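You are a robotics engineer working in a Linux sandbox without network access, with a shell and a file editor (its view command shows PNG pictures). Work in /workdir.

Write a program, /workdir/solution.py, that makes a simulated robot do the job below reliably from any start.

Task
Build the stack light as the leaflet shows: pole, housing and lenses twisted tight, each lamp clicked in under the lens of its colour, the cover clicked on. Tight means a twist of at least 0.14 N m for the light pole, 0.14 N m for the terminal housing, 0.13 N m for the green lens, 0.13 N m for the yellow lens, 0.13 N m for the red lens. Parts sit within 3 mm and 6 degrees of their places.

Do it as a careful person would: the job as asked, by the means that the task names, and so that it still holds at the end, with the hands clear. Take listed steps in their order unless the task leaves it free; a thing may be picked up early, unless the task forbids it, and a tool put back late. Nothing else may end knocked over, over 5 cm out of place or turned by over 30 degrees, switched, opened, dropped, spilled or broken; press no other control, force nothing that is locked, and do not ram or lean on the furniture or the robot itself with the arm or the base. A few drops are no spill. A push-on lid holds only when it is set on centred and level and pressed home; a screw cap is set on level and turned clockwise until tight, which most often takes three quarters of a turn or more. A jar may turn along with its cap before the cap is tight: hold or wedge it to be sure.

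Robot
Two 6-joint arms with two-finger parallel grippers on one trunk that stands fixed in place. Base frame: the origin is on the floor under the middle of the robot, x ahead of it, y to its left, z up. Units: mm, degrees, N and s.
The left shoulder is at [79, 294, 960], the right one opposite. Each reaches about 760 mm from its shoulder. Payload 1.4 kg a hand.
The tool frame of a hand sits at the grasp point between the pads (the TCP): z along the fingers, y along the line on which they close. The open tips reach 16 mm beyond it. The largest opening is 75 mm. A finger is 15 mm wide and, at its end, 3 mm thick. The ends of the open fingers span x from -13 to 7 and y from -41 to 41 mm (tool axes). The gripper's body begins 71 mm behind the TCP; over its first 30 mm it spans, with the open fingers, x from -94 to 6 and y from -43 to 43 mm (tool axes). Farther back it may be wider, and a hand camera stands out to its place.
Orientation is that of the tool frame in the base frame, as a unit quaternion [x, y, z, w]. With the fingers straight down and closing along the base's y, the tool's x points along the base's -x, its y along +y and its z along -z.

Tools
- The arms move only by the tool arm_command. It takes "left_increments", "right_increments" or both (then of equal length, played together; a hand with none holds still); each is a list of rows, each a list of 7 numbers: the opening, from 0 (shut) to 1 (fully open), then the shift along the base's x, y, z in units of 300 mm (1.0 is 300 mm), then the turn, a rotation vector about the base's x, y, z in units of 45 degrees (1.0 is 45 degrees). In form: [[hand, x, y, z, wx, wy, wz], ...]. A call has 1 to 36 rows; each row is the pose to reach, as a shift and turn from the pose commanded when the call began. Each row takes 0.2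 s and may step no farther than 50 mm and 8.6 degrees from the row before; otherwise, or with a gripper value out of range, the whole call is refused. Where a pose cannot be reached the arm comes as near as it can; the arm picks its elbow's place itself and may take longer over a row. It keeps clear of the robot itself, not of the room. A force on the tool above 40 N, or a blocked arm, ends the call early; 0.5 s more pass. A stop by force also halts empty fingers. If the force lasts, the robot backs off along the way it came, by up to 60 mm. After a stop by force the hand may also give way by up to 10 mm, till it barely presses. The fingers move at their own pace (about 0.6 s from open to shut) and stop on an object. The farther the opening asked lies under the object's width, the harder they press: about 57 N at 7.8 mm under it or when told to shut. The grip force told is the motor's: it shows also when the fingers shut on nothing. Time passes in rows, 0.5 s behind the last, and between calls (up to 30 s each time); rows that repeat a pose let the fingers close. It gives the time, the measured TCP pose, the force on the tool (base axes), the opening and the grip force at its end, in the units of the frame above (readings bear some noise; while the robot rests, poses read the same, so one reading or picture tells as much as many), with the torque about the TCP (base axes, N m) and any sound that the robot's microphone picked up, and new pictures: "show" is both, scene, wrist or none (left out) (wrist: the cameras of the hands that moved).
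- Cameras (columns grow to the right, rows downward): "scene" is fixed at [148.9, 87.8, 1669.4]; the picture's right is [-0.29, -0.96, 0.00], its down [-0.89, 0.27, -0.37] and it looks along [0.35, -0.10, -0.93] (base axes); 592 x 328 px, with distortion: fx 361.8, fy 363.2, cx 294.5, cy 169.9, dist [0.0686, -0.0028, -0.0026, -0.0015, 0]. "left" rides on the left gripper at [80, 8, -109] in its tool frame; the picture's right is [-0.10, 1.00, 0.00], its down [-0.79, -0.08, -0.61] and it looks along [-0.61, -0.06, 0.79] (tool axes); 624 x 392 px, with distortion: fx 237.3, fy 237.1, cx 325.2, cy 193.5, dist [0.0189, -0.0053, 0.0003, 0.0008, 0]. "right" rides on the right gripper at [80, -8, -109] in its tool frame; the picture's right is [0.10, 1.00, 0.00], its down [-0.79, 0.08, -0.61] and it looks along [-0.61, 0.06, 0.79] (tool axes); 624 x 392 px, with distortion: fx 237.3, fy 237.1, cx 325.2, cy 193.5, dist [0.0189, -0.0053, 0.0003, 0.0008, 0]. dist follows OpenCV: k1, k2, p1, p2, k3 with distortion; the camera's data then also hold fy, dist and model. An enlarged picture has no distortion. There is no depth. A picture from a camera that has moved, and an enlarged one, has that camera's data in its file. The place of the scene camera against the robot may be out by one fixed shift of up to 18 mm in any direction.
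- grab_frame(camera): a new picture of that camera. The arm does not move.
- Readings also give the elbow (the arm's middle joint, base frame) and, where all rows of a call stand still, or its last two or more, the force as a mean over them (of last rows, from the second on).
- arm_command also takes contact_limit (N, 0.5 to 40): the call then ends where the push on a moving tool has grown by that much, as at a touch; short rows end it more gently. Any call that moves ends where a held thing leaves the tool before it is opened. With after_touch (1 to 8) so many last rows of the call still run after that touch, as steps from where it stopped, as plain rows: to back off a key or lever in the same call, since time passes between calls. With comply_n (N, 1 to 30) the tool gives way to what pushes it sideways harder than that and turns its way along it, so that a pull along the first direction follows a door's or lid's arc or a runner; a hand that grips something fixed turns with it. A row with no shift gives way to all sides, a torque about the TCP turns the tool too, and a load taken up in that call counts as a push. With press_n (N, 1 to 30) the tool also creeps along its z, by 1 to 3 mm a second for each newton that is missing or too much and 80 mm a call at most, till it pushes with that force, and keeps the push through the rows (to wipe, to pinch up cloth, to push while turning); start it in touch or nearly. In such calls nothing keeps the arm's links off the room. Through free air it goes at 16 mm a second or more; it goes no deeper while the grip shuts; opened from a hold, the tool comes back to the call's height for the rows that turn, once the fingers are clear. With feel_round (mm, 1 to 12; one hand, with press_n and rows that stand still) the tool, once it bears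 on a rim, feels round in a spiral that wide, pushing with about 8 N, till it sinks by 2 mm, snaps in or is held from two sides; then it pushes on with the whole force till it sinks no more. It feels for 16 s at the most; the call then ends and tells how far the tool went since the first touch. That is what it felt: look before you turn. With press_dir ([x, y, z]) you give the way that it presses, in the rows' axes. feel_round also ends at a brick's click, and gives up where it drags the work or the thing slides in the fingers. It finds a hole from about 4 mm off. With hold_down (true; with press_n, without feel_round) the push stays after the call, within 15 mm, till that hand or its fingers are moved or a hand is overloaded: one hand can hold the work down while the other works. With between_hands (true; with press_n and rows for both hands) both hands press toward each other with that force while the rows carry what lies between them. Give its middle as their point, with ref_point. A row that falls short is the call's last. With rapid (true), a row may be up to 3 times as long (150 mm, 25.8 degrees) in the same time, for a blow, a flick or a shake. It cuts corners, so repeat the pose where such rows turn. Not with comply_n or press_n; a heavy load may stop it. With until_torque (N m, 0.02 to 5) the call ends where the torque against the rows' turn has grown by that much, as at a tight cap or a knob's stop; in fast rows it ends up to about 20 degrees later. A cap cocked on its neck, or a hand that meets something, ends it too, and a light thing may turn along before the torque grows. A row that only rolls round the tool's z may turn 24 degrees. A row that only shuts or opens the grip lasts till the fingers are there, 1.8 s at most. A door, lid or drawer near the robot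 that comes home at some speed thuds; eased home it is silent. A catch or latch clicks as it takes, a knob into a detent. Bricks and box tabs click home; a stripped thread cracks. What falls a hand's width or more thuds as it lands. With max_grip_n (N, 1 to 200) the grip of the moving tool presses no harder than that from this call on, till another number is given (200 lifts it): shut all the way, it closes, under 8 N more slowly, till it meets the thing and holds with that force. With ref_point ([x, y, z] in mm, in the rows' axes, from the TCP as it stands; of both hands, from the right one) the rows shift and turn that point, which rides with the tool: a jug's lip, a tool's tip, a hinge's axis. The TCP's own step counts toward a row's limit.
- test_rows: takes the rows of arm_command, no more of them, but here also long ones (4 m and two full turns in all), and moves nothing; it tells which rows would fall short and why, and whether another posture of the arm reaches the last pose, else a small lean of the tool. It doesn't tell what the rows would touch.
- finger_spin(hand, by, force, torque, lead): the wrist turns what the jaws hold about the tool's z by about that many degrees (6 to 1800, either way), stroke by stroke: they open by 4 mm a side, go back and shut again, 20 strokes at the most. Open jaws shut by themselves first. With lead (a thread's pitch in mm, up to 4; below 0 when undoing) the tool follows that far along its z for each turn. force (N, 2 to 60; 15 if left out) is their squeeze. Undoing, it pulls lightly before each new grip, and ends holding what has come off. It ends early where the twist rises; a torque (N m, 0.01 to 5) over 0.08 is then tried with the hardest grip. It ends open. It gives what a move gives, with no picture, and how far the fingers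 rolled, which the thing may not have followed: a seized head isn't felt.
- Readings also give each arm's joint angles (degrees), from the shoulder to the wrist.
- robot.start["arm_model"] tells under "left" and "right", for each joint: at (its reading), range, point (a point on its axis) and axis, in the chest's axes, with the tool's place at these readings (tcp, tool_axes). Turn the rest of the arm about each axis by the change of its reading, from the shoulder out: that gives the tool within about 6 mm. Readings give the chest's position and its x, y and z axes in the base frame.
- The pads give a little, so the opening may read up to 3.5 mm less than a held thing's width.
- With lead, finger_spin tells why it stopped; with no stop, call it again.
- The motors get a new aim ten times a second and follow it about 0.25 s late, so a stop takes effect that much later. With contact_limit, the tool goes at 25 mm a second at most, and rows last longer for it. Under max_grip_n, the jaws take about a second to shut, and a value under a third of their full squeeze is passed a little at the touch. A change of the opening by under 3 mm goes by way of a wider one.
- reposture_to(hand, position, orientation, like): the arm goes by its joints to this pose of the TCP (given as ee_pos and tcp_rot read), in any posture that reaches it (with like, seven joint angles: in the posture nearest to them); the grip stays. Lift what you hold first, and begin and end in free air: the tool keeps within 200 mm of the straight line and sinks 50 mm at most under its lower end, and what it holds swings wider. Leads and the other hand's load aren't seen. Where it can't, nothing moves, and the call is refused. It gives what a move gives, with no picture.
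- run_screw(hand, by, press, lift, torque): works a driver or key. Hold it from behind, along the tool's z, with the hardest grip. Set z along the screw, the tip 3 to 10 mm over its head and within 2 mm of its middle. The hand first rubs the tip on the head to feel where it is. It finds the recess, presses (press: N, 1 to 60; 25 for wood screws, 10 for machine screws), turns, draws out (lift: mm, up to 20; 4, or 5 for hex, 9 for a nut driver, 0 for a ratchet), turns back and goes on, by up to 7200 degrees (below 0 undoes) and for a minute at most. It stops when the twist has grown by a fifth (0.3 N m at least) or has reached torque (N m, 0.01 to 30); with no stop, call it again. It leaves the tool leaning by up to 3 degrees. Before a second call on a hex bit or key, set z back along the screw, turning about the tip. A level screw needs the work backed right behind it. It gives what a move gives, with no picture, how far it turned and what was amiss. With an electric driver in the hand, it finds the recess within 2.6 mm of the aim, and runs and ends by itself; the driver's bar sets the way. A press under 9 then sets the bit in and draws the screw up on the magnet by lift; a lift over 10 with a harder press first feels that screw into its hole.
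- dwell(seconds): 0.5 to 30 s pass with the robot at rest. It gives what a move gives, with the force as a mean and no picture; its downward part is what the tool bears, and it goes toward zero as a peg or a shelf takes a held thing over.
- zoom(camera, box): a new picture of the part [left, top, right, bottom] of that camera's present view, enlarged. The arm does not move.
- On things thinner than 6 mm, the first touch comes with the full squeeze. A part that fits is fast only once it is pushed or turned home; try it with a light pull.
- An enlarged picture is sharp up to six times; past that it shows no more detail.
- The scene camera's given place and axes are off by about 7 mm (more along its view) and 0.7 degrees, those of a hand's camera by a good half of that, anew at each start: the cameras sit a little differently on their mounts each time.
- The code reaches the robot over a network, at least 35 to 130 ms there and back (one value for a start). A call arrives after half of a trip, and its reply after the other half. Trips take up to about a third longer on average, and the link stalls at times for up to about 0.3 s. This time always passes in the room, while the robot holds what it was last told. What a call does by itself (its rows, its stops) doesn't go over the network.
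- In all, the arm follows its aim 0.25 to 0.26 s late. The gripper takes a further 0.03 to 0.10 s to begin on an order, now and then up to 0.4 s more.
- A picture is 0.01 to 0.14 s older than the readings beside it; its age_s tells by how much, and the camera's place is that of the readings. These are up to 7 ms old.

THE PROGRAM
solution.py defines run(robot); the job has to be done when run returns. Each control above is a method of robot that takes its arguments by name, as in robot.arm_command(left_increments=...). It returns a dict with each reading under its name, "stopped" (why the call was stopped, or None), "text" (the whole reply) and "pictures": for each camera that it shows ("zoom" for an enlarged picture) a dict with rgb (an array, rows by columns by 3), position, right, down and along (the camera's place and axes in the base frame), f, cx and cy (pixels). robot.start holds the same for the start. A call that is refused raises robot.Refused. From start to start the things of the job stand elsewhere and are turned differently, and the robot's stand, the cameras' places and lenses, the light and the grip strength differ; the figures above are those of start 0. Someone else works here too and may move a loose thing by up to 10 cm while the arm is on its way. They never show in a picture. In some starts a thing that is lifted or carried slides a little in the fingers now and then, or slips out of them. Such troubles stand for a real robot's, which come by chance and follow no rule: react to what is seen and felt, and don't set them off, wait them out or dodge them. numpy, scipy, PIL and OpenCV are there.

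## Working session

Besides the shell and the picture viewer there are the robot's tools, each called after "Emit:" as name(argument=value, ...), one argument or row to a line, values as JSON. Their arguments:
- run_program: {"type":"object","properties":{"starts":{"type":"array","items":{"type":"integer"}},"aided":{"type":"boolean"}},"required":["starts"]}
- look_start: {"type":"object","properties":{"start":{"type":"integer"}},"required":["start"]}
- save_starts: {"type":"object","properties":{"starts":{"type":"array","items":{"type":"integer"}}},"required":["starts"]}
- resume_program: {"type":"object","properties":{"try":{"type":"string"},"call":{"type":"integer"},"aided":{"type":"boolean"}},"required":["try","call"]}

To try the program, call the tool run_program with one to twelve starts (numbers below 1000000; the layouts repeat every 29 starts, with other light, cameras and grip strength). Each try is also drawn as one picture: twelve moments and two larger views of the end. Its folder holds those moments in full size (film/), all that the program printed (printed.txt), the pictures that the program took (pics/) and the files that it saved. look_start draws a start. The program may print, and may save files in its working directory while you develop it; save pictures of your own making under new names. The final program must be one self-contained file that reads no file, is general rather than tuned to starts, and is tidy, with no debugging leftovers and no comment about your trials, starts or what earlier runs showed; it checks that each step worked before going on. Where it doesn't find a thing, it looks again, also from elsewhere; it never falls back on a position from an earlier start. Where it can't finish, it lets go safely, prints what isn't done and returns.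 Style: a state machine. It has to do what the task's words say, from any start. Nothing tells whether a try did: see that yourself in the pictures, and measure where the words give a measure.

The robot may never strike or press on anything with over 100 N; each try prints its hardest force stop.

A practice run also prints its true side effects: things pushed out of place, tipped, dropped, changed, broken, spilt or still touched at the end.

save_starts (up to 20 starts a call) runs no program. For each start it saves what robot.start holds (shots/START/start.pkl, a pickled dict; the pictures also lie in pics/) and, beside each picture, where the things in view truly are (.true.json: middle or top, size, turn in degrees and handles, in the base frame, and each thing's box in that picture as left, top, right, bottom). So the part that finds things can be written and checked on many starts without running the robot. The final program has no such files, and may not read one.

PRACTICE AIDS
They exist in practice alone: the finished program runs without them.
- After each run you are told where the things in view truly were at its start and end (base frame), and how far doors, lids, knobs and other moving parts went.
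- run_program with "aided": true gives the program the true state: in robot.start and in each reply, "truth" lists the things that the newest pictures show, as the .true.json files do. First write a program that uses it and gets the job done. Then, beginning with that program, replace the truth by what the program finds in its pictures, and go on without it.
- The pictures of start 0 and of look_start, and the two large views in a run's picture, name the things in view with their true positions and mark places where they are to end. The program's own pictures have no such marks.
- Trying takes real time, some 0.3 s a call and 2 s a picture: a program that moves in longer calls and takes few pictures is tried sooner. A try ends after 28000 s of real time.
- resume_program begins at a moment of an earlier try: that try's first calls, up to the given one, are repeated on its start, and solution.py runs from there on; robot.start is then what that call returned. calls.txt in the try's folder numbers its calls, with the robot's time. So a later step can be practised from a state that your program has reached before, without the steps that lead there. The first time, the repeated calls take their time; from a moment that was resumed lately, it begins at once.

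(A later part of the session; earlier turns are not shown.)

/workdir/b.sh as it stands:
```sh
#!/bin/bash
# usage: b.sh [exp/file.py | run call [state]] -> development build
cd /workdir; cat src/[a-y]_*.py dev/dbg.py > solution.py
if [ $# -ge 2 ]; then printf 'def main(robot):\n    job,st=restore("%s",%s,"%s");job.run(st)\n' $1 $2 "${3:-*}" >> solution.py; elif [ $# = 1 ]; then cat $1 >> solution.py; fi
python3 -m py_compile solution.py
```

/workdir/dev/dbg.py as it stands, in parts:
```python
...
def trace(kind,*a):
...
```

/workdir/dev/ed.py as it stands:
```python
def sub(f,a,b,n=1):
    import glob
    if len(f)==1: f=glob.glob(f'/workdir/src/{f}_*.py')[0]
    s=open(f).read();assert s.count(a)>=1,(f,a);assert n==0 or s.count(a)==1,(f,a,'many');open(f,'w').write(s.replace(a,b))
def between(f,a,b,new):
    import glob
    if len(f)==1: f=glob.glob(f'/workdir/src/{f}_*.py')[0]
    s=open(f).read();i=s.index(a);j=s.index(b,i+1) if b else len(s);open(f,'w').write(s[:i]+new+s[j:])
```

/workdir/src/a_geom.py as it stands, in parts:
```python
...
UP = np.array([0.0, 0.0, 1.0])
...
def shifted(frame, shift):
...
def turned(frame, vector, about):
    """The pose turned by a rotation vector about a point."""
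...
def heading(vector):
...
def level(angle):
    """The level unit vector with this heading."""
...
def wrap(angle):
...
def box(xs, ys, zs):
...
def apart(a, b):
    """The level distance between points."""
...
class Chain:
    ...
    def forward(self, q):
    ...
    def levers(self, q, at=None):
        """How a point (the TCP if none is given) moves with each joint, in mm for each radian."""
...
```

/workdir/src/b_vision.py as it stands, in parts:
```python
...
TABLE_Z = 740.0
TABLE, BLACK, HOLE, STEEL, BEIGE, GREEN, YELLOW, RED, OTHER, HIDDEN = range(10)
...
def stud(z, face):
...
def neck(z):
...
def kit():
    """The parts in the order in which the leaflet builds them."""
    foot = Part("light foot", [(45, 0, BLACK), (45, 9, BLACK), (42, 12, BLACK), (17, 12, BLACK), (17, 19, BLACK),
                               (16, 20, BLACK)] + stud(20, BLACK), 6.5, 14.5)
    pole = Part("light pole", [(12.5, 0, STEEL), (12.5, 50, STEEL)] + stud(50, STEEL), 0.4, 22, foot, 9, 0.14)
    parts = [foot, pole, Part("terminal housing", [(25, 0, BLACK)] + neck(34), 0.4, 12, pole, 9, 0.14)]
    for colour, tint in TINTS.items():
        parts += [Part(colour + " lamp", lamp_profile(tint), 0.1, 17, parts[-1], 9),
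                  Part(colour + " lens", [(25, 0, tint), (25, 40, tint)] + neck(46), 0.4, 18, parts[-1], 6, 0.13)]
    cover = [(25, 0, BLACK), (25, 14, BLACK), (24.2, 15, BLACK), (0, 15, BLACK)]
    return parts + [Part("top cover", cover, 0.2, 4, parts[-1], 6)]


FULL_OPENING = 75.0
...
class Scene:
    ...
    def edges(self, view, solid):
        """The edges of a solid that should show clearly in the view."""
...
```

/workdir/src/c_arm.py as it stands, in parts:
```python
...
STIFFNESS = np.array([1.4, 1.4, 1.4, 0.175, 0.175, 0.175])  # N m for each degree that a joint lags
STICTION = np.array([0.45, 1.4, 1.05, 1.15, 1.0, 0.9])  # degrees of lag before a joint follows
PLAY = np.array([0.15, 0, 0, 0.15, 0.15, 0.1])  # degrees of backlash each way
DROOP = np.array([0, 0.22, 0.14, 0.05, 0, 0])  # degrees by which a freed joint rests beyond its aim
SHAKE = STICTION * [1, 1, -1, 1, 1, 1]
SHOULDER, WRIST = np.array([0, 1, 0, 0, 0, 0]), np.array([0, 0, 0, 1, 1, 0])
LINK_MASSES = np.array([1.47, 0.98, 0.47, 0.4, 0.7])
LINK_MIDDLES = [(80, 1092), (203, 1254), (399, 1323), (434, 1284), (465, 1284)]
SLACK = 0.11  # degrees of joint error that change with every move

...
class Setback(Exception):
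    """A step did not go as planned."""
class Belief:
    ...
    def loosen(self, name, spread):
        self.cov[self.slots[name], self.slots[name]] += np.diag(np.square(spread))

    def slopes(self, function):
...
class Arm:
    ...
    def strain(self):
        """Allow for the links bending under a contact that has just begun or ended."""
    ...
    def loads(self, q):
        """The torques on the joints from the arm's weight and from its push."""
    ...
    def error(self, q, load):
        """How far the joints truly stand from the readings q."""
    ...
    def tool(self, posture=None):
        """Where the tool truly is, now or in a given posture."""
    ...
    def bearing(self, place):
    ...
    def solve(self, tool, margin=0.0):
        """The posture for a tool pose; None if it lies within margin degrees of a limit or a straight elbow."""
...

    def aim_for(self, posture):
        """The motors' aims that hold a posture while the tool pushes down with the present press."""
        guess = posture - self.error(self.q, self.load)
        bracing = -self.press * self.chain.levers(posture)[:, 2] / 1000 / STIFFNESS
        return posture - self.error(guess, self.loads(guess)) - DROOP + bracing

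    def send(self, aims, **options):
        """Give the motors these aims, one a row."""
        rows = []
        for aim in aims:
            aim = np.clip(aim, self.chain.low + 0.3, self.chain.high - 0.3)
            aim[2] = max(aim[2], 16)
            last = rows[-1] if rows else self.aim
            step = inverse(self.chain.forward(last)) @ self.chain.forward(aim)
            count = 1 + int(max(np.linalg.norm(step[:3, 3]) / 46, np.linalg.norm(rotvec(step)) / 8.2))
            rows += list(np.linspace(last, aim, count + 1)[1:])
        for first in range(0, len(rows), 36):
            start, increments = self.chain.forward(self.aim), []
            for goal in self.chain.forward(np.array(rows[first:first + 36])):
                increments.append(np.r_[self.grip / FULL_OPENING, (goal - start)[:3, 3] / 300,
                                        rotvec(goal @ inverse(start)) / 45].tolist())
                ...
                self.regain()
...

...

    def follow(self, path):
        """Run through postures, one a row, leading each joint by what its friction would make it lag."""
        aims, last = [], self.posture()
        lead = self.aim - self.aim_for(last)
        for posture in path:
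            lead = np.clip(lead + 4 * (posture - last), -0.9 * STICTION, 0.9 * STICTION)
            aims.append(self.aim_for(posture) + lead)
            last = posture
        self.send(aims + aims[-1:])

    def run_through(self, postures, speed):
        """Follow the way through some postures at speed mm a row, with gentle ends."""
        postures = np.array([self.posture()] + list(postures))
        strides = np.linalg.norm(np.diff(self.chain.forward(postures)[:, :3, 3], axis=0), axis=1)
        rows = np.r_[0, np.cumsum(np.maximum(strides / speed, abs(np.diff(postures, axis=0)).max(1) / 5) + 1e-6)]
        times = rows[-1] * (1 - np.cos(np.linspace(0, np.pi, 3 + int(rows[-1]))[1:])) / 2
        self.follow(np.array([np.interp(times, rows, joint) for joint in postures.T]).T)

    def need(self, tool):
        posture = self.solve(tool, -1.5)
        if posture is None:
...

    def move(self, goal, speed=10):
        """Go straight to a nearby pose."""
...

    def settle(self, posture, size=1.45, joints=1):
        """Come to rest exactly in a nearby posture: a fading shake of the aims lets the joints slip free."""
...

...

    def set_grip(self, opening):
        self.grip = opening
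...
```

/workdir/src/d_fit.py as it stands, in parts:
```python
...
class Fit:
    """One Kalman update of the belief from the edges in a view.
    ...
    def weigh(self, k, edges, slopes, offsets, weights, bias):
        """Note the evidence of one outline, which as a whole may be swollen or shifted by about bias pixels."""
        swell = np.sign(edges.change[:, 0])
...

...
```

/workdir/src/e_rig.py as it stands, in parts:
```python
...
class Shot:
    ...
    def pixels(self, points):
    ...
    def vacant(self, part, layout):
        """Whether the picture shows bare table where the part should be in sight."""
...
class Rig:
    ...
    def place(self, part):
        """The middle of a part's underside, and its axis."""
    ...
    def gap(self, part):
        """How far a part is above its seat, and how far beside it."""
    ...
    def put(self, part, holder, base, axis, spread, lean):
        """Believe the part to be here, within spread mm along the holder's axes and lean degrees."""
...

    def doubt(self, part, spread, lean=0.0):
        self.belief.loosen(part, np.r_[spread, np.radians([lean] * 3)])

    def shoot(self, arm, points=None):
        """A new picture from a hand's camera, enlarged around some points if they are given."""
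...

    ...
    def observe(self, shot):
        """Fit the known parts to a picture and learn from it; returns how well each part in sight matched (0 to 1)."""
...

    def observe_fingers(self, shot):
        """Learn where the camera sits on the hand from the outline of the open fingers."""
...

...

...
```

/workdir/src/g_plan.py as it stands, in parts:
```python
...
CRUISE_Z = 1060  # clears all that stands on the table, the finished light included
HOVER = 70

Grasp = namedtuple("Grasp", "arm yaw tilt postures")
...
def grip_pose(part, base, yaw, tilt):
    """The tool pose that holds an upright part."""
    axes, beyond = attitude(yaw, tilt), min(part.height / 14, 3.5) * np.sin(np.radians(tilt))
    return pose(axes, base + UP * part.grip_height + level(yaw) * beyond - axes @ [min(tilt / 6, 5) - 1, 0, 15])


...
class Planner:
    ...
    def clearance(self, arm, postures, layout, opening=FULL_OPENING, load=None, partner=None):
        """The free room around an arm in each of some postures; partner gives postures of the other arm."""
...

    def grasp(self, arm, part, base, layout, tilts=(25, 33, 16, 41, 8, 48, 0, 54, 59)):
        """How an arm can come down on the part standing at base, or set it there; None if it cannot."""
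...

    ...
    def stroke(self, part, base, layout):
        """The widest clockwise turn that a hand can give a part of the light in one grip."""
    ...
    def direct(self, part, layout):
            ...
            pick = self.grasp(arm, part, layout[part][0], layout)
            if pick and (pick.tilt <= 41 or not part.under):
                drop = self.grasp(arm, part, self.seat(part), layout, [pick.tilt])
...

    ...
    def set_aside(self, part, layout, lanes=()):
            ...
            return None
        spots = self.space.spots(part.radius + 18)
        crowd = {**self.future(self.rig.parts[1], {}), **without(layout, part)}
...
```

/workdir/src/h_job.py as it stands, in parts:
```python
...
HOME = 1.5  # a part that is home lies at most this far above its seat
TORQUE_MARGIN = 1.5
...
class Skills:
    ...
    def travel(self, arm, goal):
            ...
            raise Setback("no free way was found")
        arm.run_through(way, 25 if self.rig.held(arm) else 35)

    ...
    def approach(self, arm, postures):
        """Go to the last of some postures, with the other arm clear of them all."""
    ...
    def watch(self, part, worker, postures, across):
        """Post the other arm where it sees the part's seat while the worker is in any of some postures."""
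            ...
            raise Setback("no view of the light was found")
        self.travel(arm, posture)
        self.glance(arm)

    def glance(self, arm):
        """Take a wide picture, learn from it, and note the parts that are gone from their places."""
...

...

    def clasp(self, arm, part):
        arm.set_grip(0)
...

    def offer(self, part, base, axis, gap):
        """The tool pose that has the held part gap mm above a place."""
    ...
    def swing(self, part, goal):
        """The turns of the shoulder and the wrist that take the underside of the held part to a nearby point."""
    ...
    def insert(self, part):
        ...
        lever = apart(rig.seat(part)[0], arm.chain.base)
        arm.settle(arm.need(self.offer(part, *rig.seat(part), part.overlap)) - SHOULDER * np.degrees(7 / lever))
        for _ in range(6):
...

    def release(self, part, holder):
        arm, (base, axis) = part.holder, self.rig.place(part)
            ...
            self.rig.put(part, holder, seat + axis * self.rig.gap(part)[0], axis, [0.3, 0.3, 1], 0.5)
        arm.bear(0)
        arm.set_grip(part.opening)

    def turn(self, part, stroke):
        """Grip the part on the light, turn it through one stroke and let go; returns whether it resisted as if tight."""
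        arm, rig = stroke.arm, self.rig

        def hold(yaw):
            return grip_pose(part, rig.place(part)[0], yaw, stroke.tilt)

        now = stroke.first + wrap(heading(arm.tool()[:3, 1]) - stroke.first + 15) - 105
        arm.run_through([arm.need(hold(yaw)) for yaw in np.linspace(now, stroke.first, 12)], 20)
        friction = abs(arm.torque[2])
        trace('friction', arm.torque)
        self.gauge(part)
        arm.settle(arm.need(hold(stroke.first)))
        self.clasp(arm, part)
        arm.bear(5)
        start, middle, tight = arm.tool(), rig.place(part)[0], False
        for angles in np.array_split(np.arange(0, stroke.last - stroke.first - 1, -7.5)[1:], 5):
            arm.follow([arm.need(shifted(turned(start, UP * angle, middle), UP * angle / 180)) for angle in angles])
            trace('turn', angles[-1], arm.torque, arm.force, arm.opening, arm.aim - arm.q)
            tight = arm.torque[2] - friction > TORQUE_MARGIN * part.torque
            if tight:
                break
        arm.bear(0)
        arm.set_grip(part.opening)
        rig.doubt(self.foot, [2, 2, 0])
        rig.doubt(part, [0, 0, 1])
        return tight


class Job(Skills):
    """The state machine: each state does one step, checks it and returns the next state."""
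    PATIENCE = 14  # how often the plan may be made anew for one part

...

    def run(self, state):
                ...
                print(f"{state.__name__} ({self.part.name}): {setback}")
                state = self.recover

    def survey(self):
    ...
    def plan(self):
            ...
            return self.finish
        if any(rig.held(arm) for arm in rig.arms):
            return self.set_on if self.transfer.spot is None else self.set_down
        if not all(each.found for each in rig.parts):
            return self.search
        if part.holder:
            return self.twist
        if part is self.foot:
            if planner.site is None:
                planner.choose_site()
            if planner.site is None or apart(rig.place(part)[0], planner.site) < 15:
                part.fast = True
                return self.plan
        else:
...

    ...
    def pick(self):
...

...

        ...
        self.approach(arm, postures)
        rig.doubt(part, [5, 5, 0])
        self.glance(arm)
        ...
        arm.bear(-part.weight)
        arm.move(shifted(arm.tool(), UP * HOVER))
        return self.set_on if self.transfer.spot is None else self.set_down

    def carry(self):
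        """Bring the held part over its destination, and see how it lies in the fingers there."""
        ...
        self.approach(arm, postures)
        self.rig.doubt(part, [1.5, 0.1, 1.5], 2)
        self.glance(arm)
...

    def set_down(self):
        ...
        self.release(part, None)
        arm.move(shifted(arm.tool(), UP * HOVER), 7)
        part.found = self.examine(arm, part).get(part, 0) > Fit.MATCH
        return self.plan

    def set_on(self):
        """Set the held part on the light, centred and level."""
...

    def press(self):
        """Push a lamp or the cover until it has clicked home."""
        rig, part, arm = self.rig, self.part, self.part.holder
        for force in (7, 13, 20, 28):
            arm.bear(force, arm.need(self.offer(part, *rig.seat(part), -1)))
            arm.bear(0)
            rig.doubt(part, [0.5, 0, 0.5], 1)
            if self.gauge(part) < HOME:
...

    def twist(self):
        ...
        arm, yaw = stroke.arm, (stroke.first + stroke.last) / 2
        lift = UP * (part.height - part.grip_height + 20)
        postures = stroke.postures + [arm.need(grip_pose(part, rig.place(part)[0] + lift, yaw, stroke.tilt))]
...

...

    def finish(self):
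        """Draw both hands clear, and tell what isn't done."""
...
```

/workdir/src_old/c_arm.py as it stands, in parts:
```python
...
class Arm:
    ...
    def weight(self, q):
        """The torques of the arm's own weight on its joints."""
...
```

View /workdir/dev/v.png

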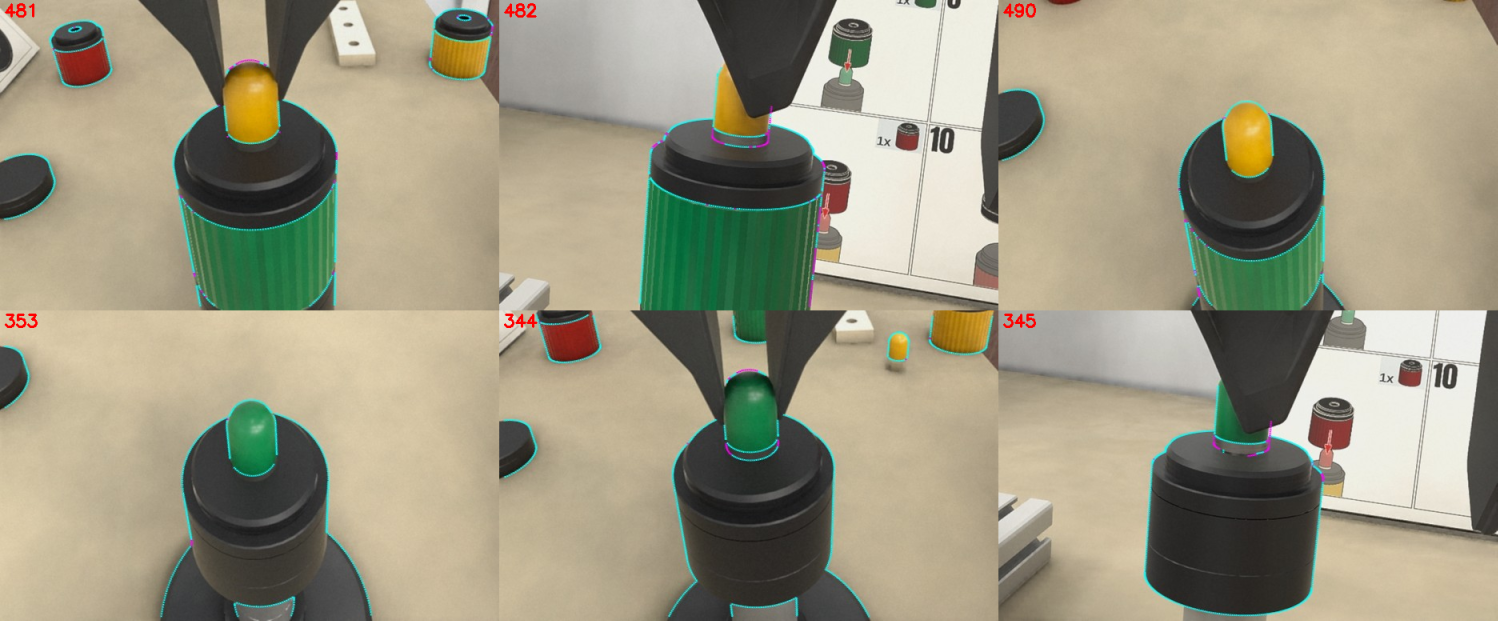

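```bash
cd /workdir/dev; python3 - <<'E'
from ed import *
between('c','STICTION =','PLAY =','''FRICTION = np.array([0.5, 0.4, 0.38, 0.97, 1.0, 1.0])  # degrees of lag before an unloaded joint follows
BINDING = np.array([0, 0.135, 0.125, 0.28, 0.28, 0])  # what each N m of load adds to that
DROOP = np.array([0, 0.033, 0.025, 0.16, 0.16, 0])  # degrees that a freed joint sinks for each N m of load
''')
between('c','DROOP = np.array([0, 0.22','SHOULDER, WRIST','SHAKE = np.array([0.45, 1.4, -1.05, 1.15, 1.0, 0.9])\n')
between('c','    def aim_for(','    def send(','''    def friction(self):
        return FRICTION + BINDING * abs(self.load)

    def aim_for(self, posture):
        """The motors' aims that hold a posture while the tool pushes down with the present press."""
        guess = posture - self.error(self.q, self.load)
        load, bracing = self.loads(guess), -self.press * self.chain.levers(posture)[:, 2] / 1000 / STIFFNESS
        if self.press > 0:
            bracing += np.clip(bracing, -self.friction(), self.friction())
        return posture - self.error(guess, load) - DROOP * load + bracing

''')
sub('c','def send(self, aims, **options):','def send(self, aims):');sub('c',', **options)',')')
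between('c','    def follow(','    def need(','''    def follow(self, path):
        """Run on from the first posture of a path, one a row, leading each joint by what its friction makes it lag."""
        aims, lead = [], self.aim - self.aim_for(path[0])
        for last, posture in zip(path, path[1:]):
            limit = 0.9 * (FRICTION + BINDING * abs(self.loads(posture)))
            lead = np.clip(lead + 4 * (posture - last), -limit, limit)
            aims.append(self.aim_for(posture) + lead)
        self.send(aims + [aims[-1], self.aim_for(path[-1])])

    def run_through(self, postures, speed):
        """Follow the way through some postures at speed mm a row, with gentle ends."""
        postures = np.array([self.posture()] + list(postures))
        strides = np.linalg.norm(np.diff(self.chain.forward(postures)[:, :3, 3], axis=0), axis=1)
        swings = abs(np.diff(postures, axis=0)) / [5, 5, 5, 7, 7, 8]
        rows = np.r_[0, np.cumsum(np.maximum(strides / speed, swings.max(1)) + 1e-6)]
        steps = np.arange(3 + int(rows[-1]))
        times = np.r_[0, np.cumsum(np.minimum(np.minimum(steps, steps[::-1]) + 0.5, 2.5))]
        self.follow(np.array([np.interp(times * rows[-1] / times[-1], rows, joint) for joint in postures.T]).T)

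''')
between('c','    def settle(','    def set_grip(','''    def above(self, tool):
        """The pose a little above another, leaning away from the base as far as the joints demand."""
        for lean in (0, 8, 16, 24):
            raised = shifted(turned(tool, level(self.bearing(tool[:3, 3]) - 90) * lean, tool[:3, 3]), UP * HOVER)
            if self.solve(raised, 1) is not None:
                break
        return raised

    def withdraw(self):
        self.move(self.above(self.tool()), 12)

    def shake(self, aim, size=0.45, joints=1):
        """Shake the motors' aims and let the shake die away, so that the joints slip free and end at the aim."""
        swings = [(-1) ** k * (np.sign(SHAKE) * self.friction() + SHAKE * beyond)
                  for k, beyond in enumerate(np.arange(size, -0.3, -0.12))]
        self.send([aim + swing * joints for swing in swings for _ in range(2)] + [aim])

    def settle(self, posture, tolerance, joints=1):
        """Bring the tool within tolerance mm of where it is in a nearby posture, as far as a few tries allow."""
        aim = self.aim_for(posture)
        for _ in range(4):
            if np.linalg.norm((self.tool() - self.tool(posture))[:3, 3]) < tolerance:
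                break
            self.shake(aim, joints=joints)
            trace('settle', self.hand[0], self.posture() - posture, (self.tool() - self.tool(posture))[:3, 3], tolerance, self.load[1:4], self.press)
            aim += 0.4 * joints * np.clip(posture - self.posture(), -1, 1)

    def bear(self, press):
        """Change the downward push of the tool; below 0 it carries a weight."""
        posture, self.press = self.posture(), press
        self.send(np.linspace(self.aim, self.aim_for(posture), 4)[1:])
        self.strain()

    def push(self, force):
        """Press down for a moment."""
        posture, self.press = self.posture(), force
        pushing, self.press = self.aim_for(posture), 0.0
        ramp = list(np.linspace(self.aim_for(posture), pushing, 3 + int(force / 3)))
        self.send(ramp + [pushing] + ramp[::-1])
        self.strain()

''')
sub('c','SLACK = 0.11','HOVER = 70  # mm over a grip at which a hand arrives and leaves\nSLACK = 0.11');sub('g','HOVER = 70\n','')
sub('c','''        self.cov[self.slots[name], self.slots[name]] += np.diag(np.square(spread))
''','''        """Add doubt: one deviation for each number, or rows of deviations that go together."""
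        rows = np.diag(spread) if np.ndim(spread) == 1 else spread
        self.cov[self.slots[name], self.slots[name]] += rows.T @ rows

    def saved(self):
        return self.mean.copy(), self.cov.copy()

    def restore(self, saved):
        self.mean, self.cov = (each.copy() for each in saved)
''')
between('d','        """Note the evidence','        pull =','''        """Note the evidence of one outline, which as a whole may be swollen, scaled or shifted by about bias pixels."""
        spokes = edges.pixels - edges.pixels.mean(0)
        scale = (edges.normals * spokes).sum(1) / np.linalg.norm(spokes, axis=1).mean()
        scale *= max(1, 0.5 * edges.view.focal / edges.points[:, 2].mean())
        design = np.c_[slopes, np.sign(edges.change[:, 0]), scale, edges.normals]
        normal = (design.T * weights) @ design + np.diag([0] * 6 + [bias ** -2] * 4)
''')
between('e','    def doubt(','    def shoot(','''    def doubt(self, part, spread, lean=0.0, slide=0.0):
        """Allow that the part has shifted, leant, or slid along its own axis."""
        self.belief.loosen(part, np.r_[spread, np.radians([lean] * 3)])
        self.belief.loosen(part, np.r_[self.belief[part][3:] * slide, 0, 0, 0][None])

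    def lose(self, part):
        """Note that the part is gone from where it last was."""
        self.put(part, None, [*self.place(part)[0][:2], TABLE_Z], UP, [0, 0, 0], 0)
        part.found = part.fast = False

''')
sub('e','''    def observe_fingers(''','''    def track(self, shot, part):
        """Observe a picture, and take the part to have slid or been pushed if it then matches clearly better."""
        before = self.belief.saved()
        scores = self.observe(shot)
        if scores.get(part, 1) < 0.8:
            plain = self.belief.saved()
            self.belief.restore(before)
            if part.holder is None:
                self.doubt(part, [12, 12, 0])
            else:
                self.doubt(part, [2, 0.3, 2], 3, 10)
            others = self.observe(shot)
            if others.get(part, 0) > max(scores[part] + 0.12, Fit.MATCH):
                trace('JUMP', part.name, scores[part], others[part], (self.belief.mean - before[0])[self.belief.slots[part]])
                return others
            self.belief.restore(plain)
        return scores

    def observe_fingers(''')
sub('g','[min(tilt / 6, 5) - 1, 0, 15]','[min(tilt / 8, 4), 0, 15]')
sub('g','48, 0, 54, 59))','48, 0, 54, 59, -8, -16))')
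between('g','''        spots = self.space.spots(part.radius + 18)''','''        crowd =''','''        return self.rehome(part, picks, layout, lanes)

    def rehome(self, part, picks, layout, lanes=()):
        """A transfer of the part, in one of some grasps, to a free spot from which it can best go onto the light."""
        spots = self.space.spots(part.radius + 18)
''')
sub('g','if pick and (pick.tilt <= 41 or not part.under):','if pick and (0 <= pick.tilt <= 41 or not part.under):')

between('h','    def glance(','    def clasp(','''    def glance(self, arm, part=None):
        """Take a wide picture, learn from it, and note the parts that are gone from their places."""
        rig, shot = self.rig, self.rig.shoot(arm)
        scores, layout = rig.track(shot, part), rig.layout()
        for each in layout:
            if each.holder is None and scores.get(each, 1) < Fit.MATCH and shot.vacant(each, layout):
                rig.lose(each)
        return shot

    def examine(self, arm, part, below=0):
        """Take an enlarged picture of a part and of so much under it; returns whether the part matched."""
        spread = (-part.radius - 8 - below / 3, part.radius + 8 + below / 3)
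        shot = self.rig.shoot(arm, self.rig.place(part)[0] + box(spread, spread, (-below, part.height)))
        return self.rig.track(shot, part).get(part, 0) > Fit.MATCH

    def gauge(self, part):
        """Measure with both cameras how far a part is above its seat."""
        if not any([self.examine(arm, part, 20 + self.rig.gap(part)[0]) for arm in self.rig.arms]):
            raise Setback(f"the {part.name} is not seen at the light")
        trace('gauge', part, self.rig)
        return self.rig.gap(part)[0]

    def check_kit(self):
        for part in self.rig.parts:
            if not part.found:
                raise Setback(f"the {part.name} is gone from its place")

''')
sub('h','''        self.travel(arm, posture)
        self.glance(arm)
''','''        self.travel(arm, posture)
        self.glance(arm, self.foot)
        self.check_kit()
''')
between('h','        arm.settle(arm.need(self.offer(part, *rig.seat(part), part.overlap))','    def release(','''        arm.settle(arm.need(self.offer(part, *rig.seat(part), part.overlap)) - SHOULDER * np.degrees(7 / lever), 2.5)
        for _ in range(4):
            self.gauge(part)
            seat, axis = rig.seat(part)
            change = self.swing(part, seat + axis * (part.overlap - 0.5))
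            trace('trim', change)
            if np.linalg.norm(change * WRIST) < 0.16:
                break
            arm.settle(arm.posture() + change * WRIST, 0.4, WRIST)
        arm.run_through([arm.posture() + SHOULDER * (change + np.degrees(3.5 / lever))], 2)
        trace('entered', np.array(rig.gap(part)))
        arm.shake(arm.aim_for(arm.need(self.offer(part, *rig.seat(part), -1))), 0.1)
        arm.strain()
        rig.doubt(part, [0.3, 0, 0.3], 0.5)
        return self.gauge(part) < part.overlap - 1.5

''')
sub('h','''        arm.bear(0)
        arm.set_grip(part.opening)

    def turn''','''        arm.bear(0)
        arm.set_grip(part.opening)
        arm.withdraw()

    def turn''')
between('h','    def turn(','class Job','''    def turn(self, part, stroke):
        """Grip the part on the light, turn it through one stroke and let go; returns whether it resisted as if tight."""
        arm, rig = stroke.arm, self.rig

        def hold(yaw):
            return arm.need(grip_pose(part, rig.place(part)[0], yaw, stroke.tilt))

        def drag():
            return abs(arm.q - arm.aim)[5] * STIFFNESS[5]

        now = stroke.first + wrap(heading(arm.tool()[:3, 1]) - stroke.first + 15) - 105
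        arm.run_through([hold(yaw) for yaw in np.linspace(now, stroke.first, 12)], 20)
        idle = drag()
        self.gauge(part)
        arm.settle(hold(stroke.first), 1.5)
        self.clasp(arm, part)
        arm.bear(6)
        start, middle, torques = arm.tool(), rig.place(part)[0], [0.0]
        for begin in range(0, round(stroke.first - stroke.last) - 29, 30):
            arm.follow([arm.need(turned(start, -UP * angle, middle)) for angle in np.linspace(begin, begin + 30, 5)])
            torques.append(drag() - idle)
            if min(torques[-2:]) > TORQUE_MARGIN * part.torque:
                break
        trace('turn', idle, np.array(torques[1:]), arm.torque, arm.force)
        arm.bear(0)
        arm.set_grip(part.opening)
        rig.doubt(self.foot, [3, 3, 0])
        rig.doubt(part, [0, 0, 1])
        return min(torques[-2:]) > TORQUE_MARGIN * part.torque


''')
between('h','''        if any(rig.held(arm) for arm in rig.arms):''','''        if part.holder:''','''        if not all(each.found for each in rig.parts):
            return self.search
        if any(rig.held(arm) for arm in rig.arms):
            held, pick = self.transfer[:2]
            transfer = planner.rehome(held, [pick], {**rig.layout(), held: rig.place(held)})
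            if transfer is None:
                raise Setback(f"no spot was found for the {held.name}")
            self.transfer = transfer
            return self.set_down
''')
between('h','''        rig.doubt(part, [5, 5, 0])''','''        self.clasp(arm, part)
        rig.put''','''        rig.doubt(part, [2, 2, 0])
        self.glance(arm, part)
        self.check_kit()
        for lift in (part.height - part.grip_height + 12, 0, 0, 0):
            if not self.examine(arm, part):
                rig.lose(part)
            self.check_kit()
            if apart(rig.place(part)[0], expected) > 10:
                raise Setback(f"the {part.name} has moved")
            trace('pickmiss', (arm.tool() - hold())[:3, 3])
            miss = np.linalg.norm((arm.tool() - hold())[:3, 3])
            if miss < 2.5:
                break
            if miss > 10:
                arm.move(hold(lift))
            arm.settle(arm.need(hold(lift)), 2 + lift / 4)
''')
sub('h','''        arm.move(shifted(arm.tool(), UP * HOVER))
''','''        arm.withdraw()
''')
sub('h','''        arm.move(shifted(arm.tool(), UP * HOVER), 7)
''','',0)
between('h','''        self.rig.doubt(part, [1.5, 0.1, 1.5], 2)''','''    def set_on(''','''        self.rig.doubt(part, [0.7, 0.1, 0.7], 1.5, 2)
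        self.glance(arm, part)
        self.check_kit()
        self.examine(arm, part)
        trace('inhand', self.rig.belief[part])

    def set_down(self):
        """Stand the held part on a free spot of the table."""
        part, arm, spot = self.transfer.part, self.transfer.drop.arm, self.transfer.spot
        self.carry()
        arm.move(self.offer(part, spot, UP, 10))
        self.glance(arm, part)
        arm.settle(arm.need(self.offer(part, spot, UP, 8)), 3)
        arm.move(self.offer(part, spot, UP, -3), 2)
        self.release(part, None)
        if not self.examine(arm, part):
            self.rig.lose(part)
        return self.plan

''')
sub('h','''            arm.bear(force, arm.need(self.offer(part, *rig.seat(part), -1)))
            arm.bear(0)
''','''            arm.push(force)
''')
sub('h','(7, 13, 20, 28)','(8, 15, 22, 30)')
between('h','''        lift = UP * (part.height''','''    def finish(''','''        postures = stroke.postures + [arm.need(arm.above(grip_pose(part, rig.place(part)[0], yaw, stroke.tilt)))]
        arm.grip = part.opening
        self.approach(arm, postures)
        self.watch(part, arm, postures, None)
        self.glance(arm, self.foot)
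        self.gauge(part)
        arm.move(grip_pose(part, rig.place(part)[0], yaw, stroke.tilt))
        tight = any(self.turn(part, stroke) for _ in range(10))
        arm.withdraw()
        part.fast = self.gauge(part) < HOME and tight
        return self.plan

    def recover(self):
        """After a setback: note what the hands still hold, let go of all else, and draw them up."""
        rig = self.rig
        for arm in rig.arms:
            part = rig.held(arm)
            if part and arm.opening < part.width - 6:
                rig.lose(part)
            if rig.held(arm):
                arm.bear(-part.weight)
            elif arm.grip == 0:
                arm.bear(0)
                arm.set_grip(min(arm.opening + 30, FULL_OPENING))
            if self.planner.clearance(arm, [arm.posture()], rig.layout(), arm.opening, rig.held(arm))[0] < 20:
                arm.withdraw()
        return self.plan

''')
sub('h','''                state = self.recover
''','''                state = {self.recover: self.plan, self.finish: None}.get(state, self.recover)
''')
sub('h','25 if self.rig.held(arm) else 35','35 if self.rig.held(arm) else 44')
sub('h','], 35)','], 44)',0)
E
cd ..; ./b.sh; cat > dev/l.sh <<'E'
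#!/bin/bash
# l.sh run from to [exclude regex]
awk -v a=$2 -v b=$3 '($1+0>=a && $1+0<=b) || $1!~/^[0-9]+$/' /workdir/runs/$1/log.txt | grep -Ev "${4:-xxxx}" | cut -c1-${W:-150}
E
chmod +x dev/l.sh
```

```text
(no output)
```

```bash
cd /workdir/dev; python3 - <<'E'
from ed import *
sub('b','stud(50, STEEL), 0.4','stud(50, STEEL), 0.8');sub('b','neck(34), 0.4','neck(34), 0.7');sub('b','neck(46), 0.4','neck(46), 0.7')
E
cd ..; ./b.sh
```

```text
(no output)
```

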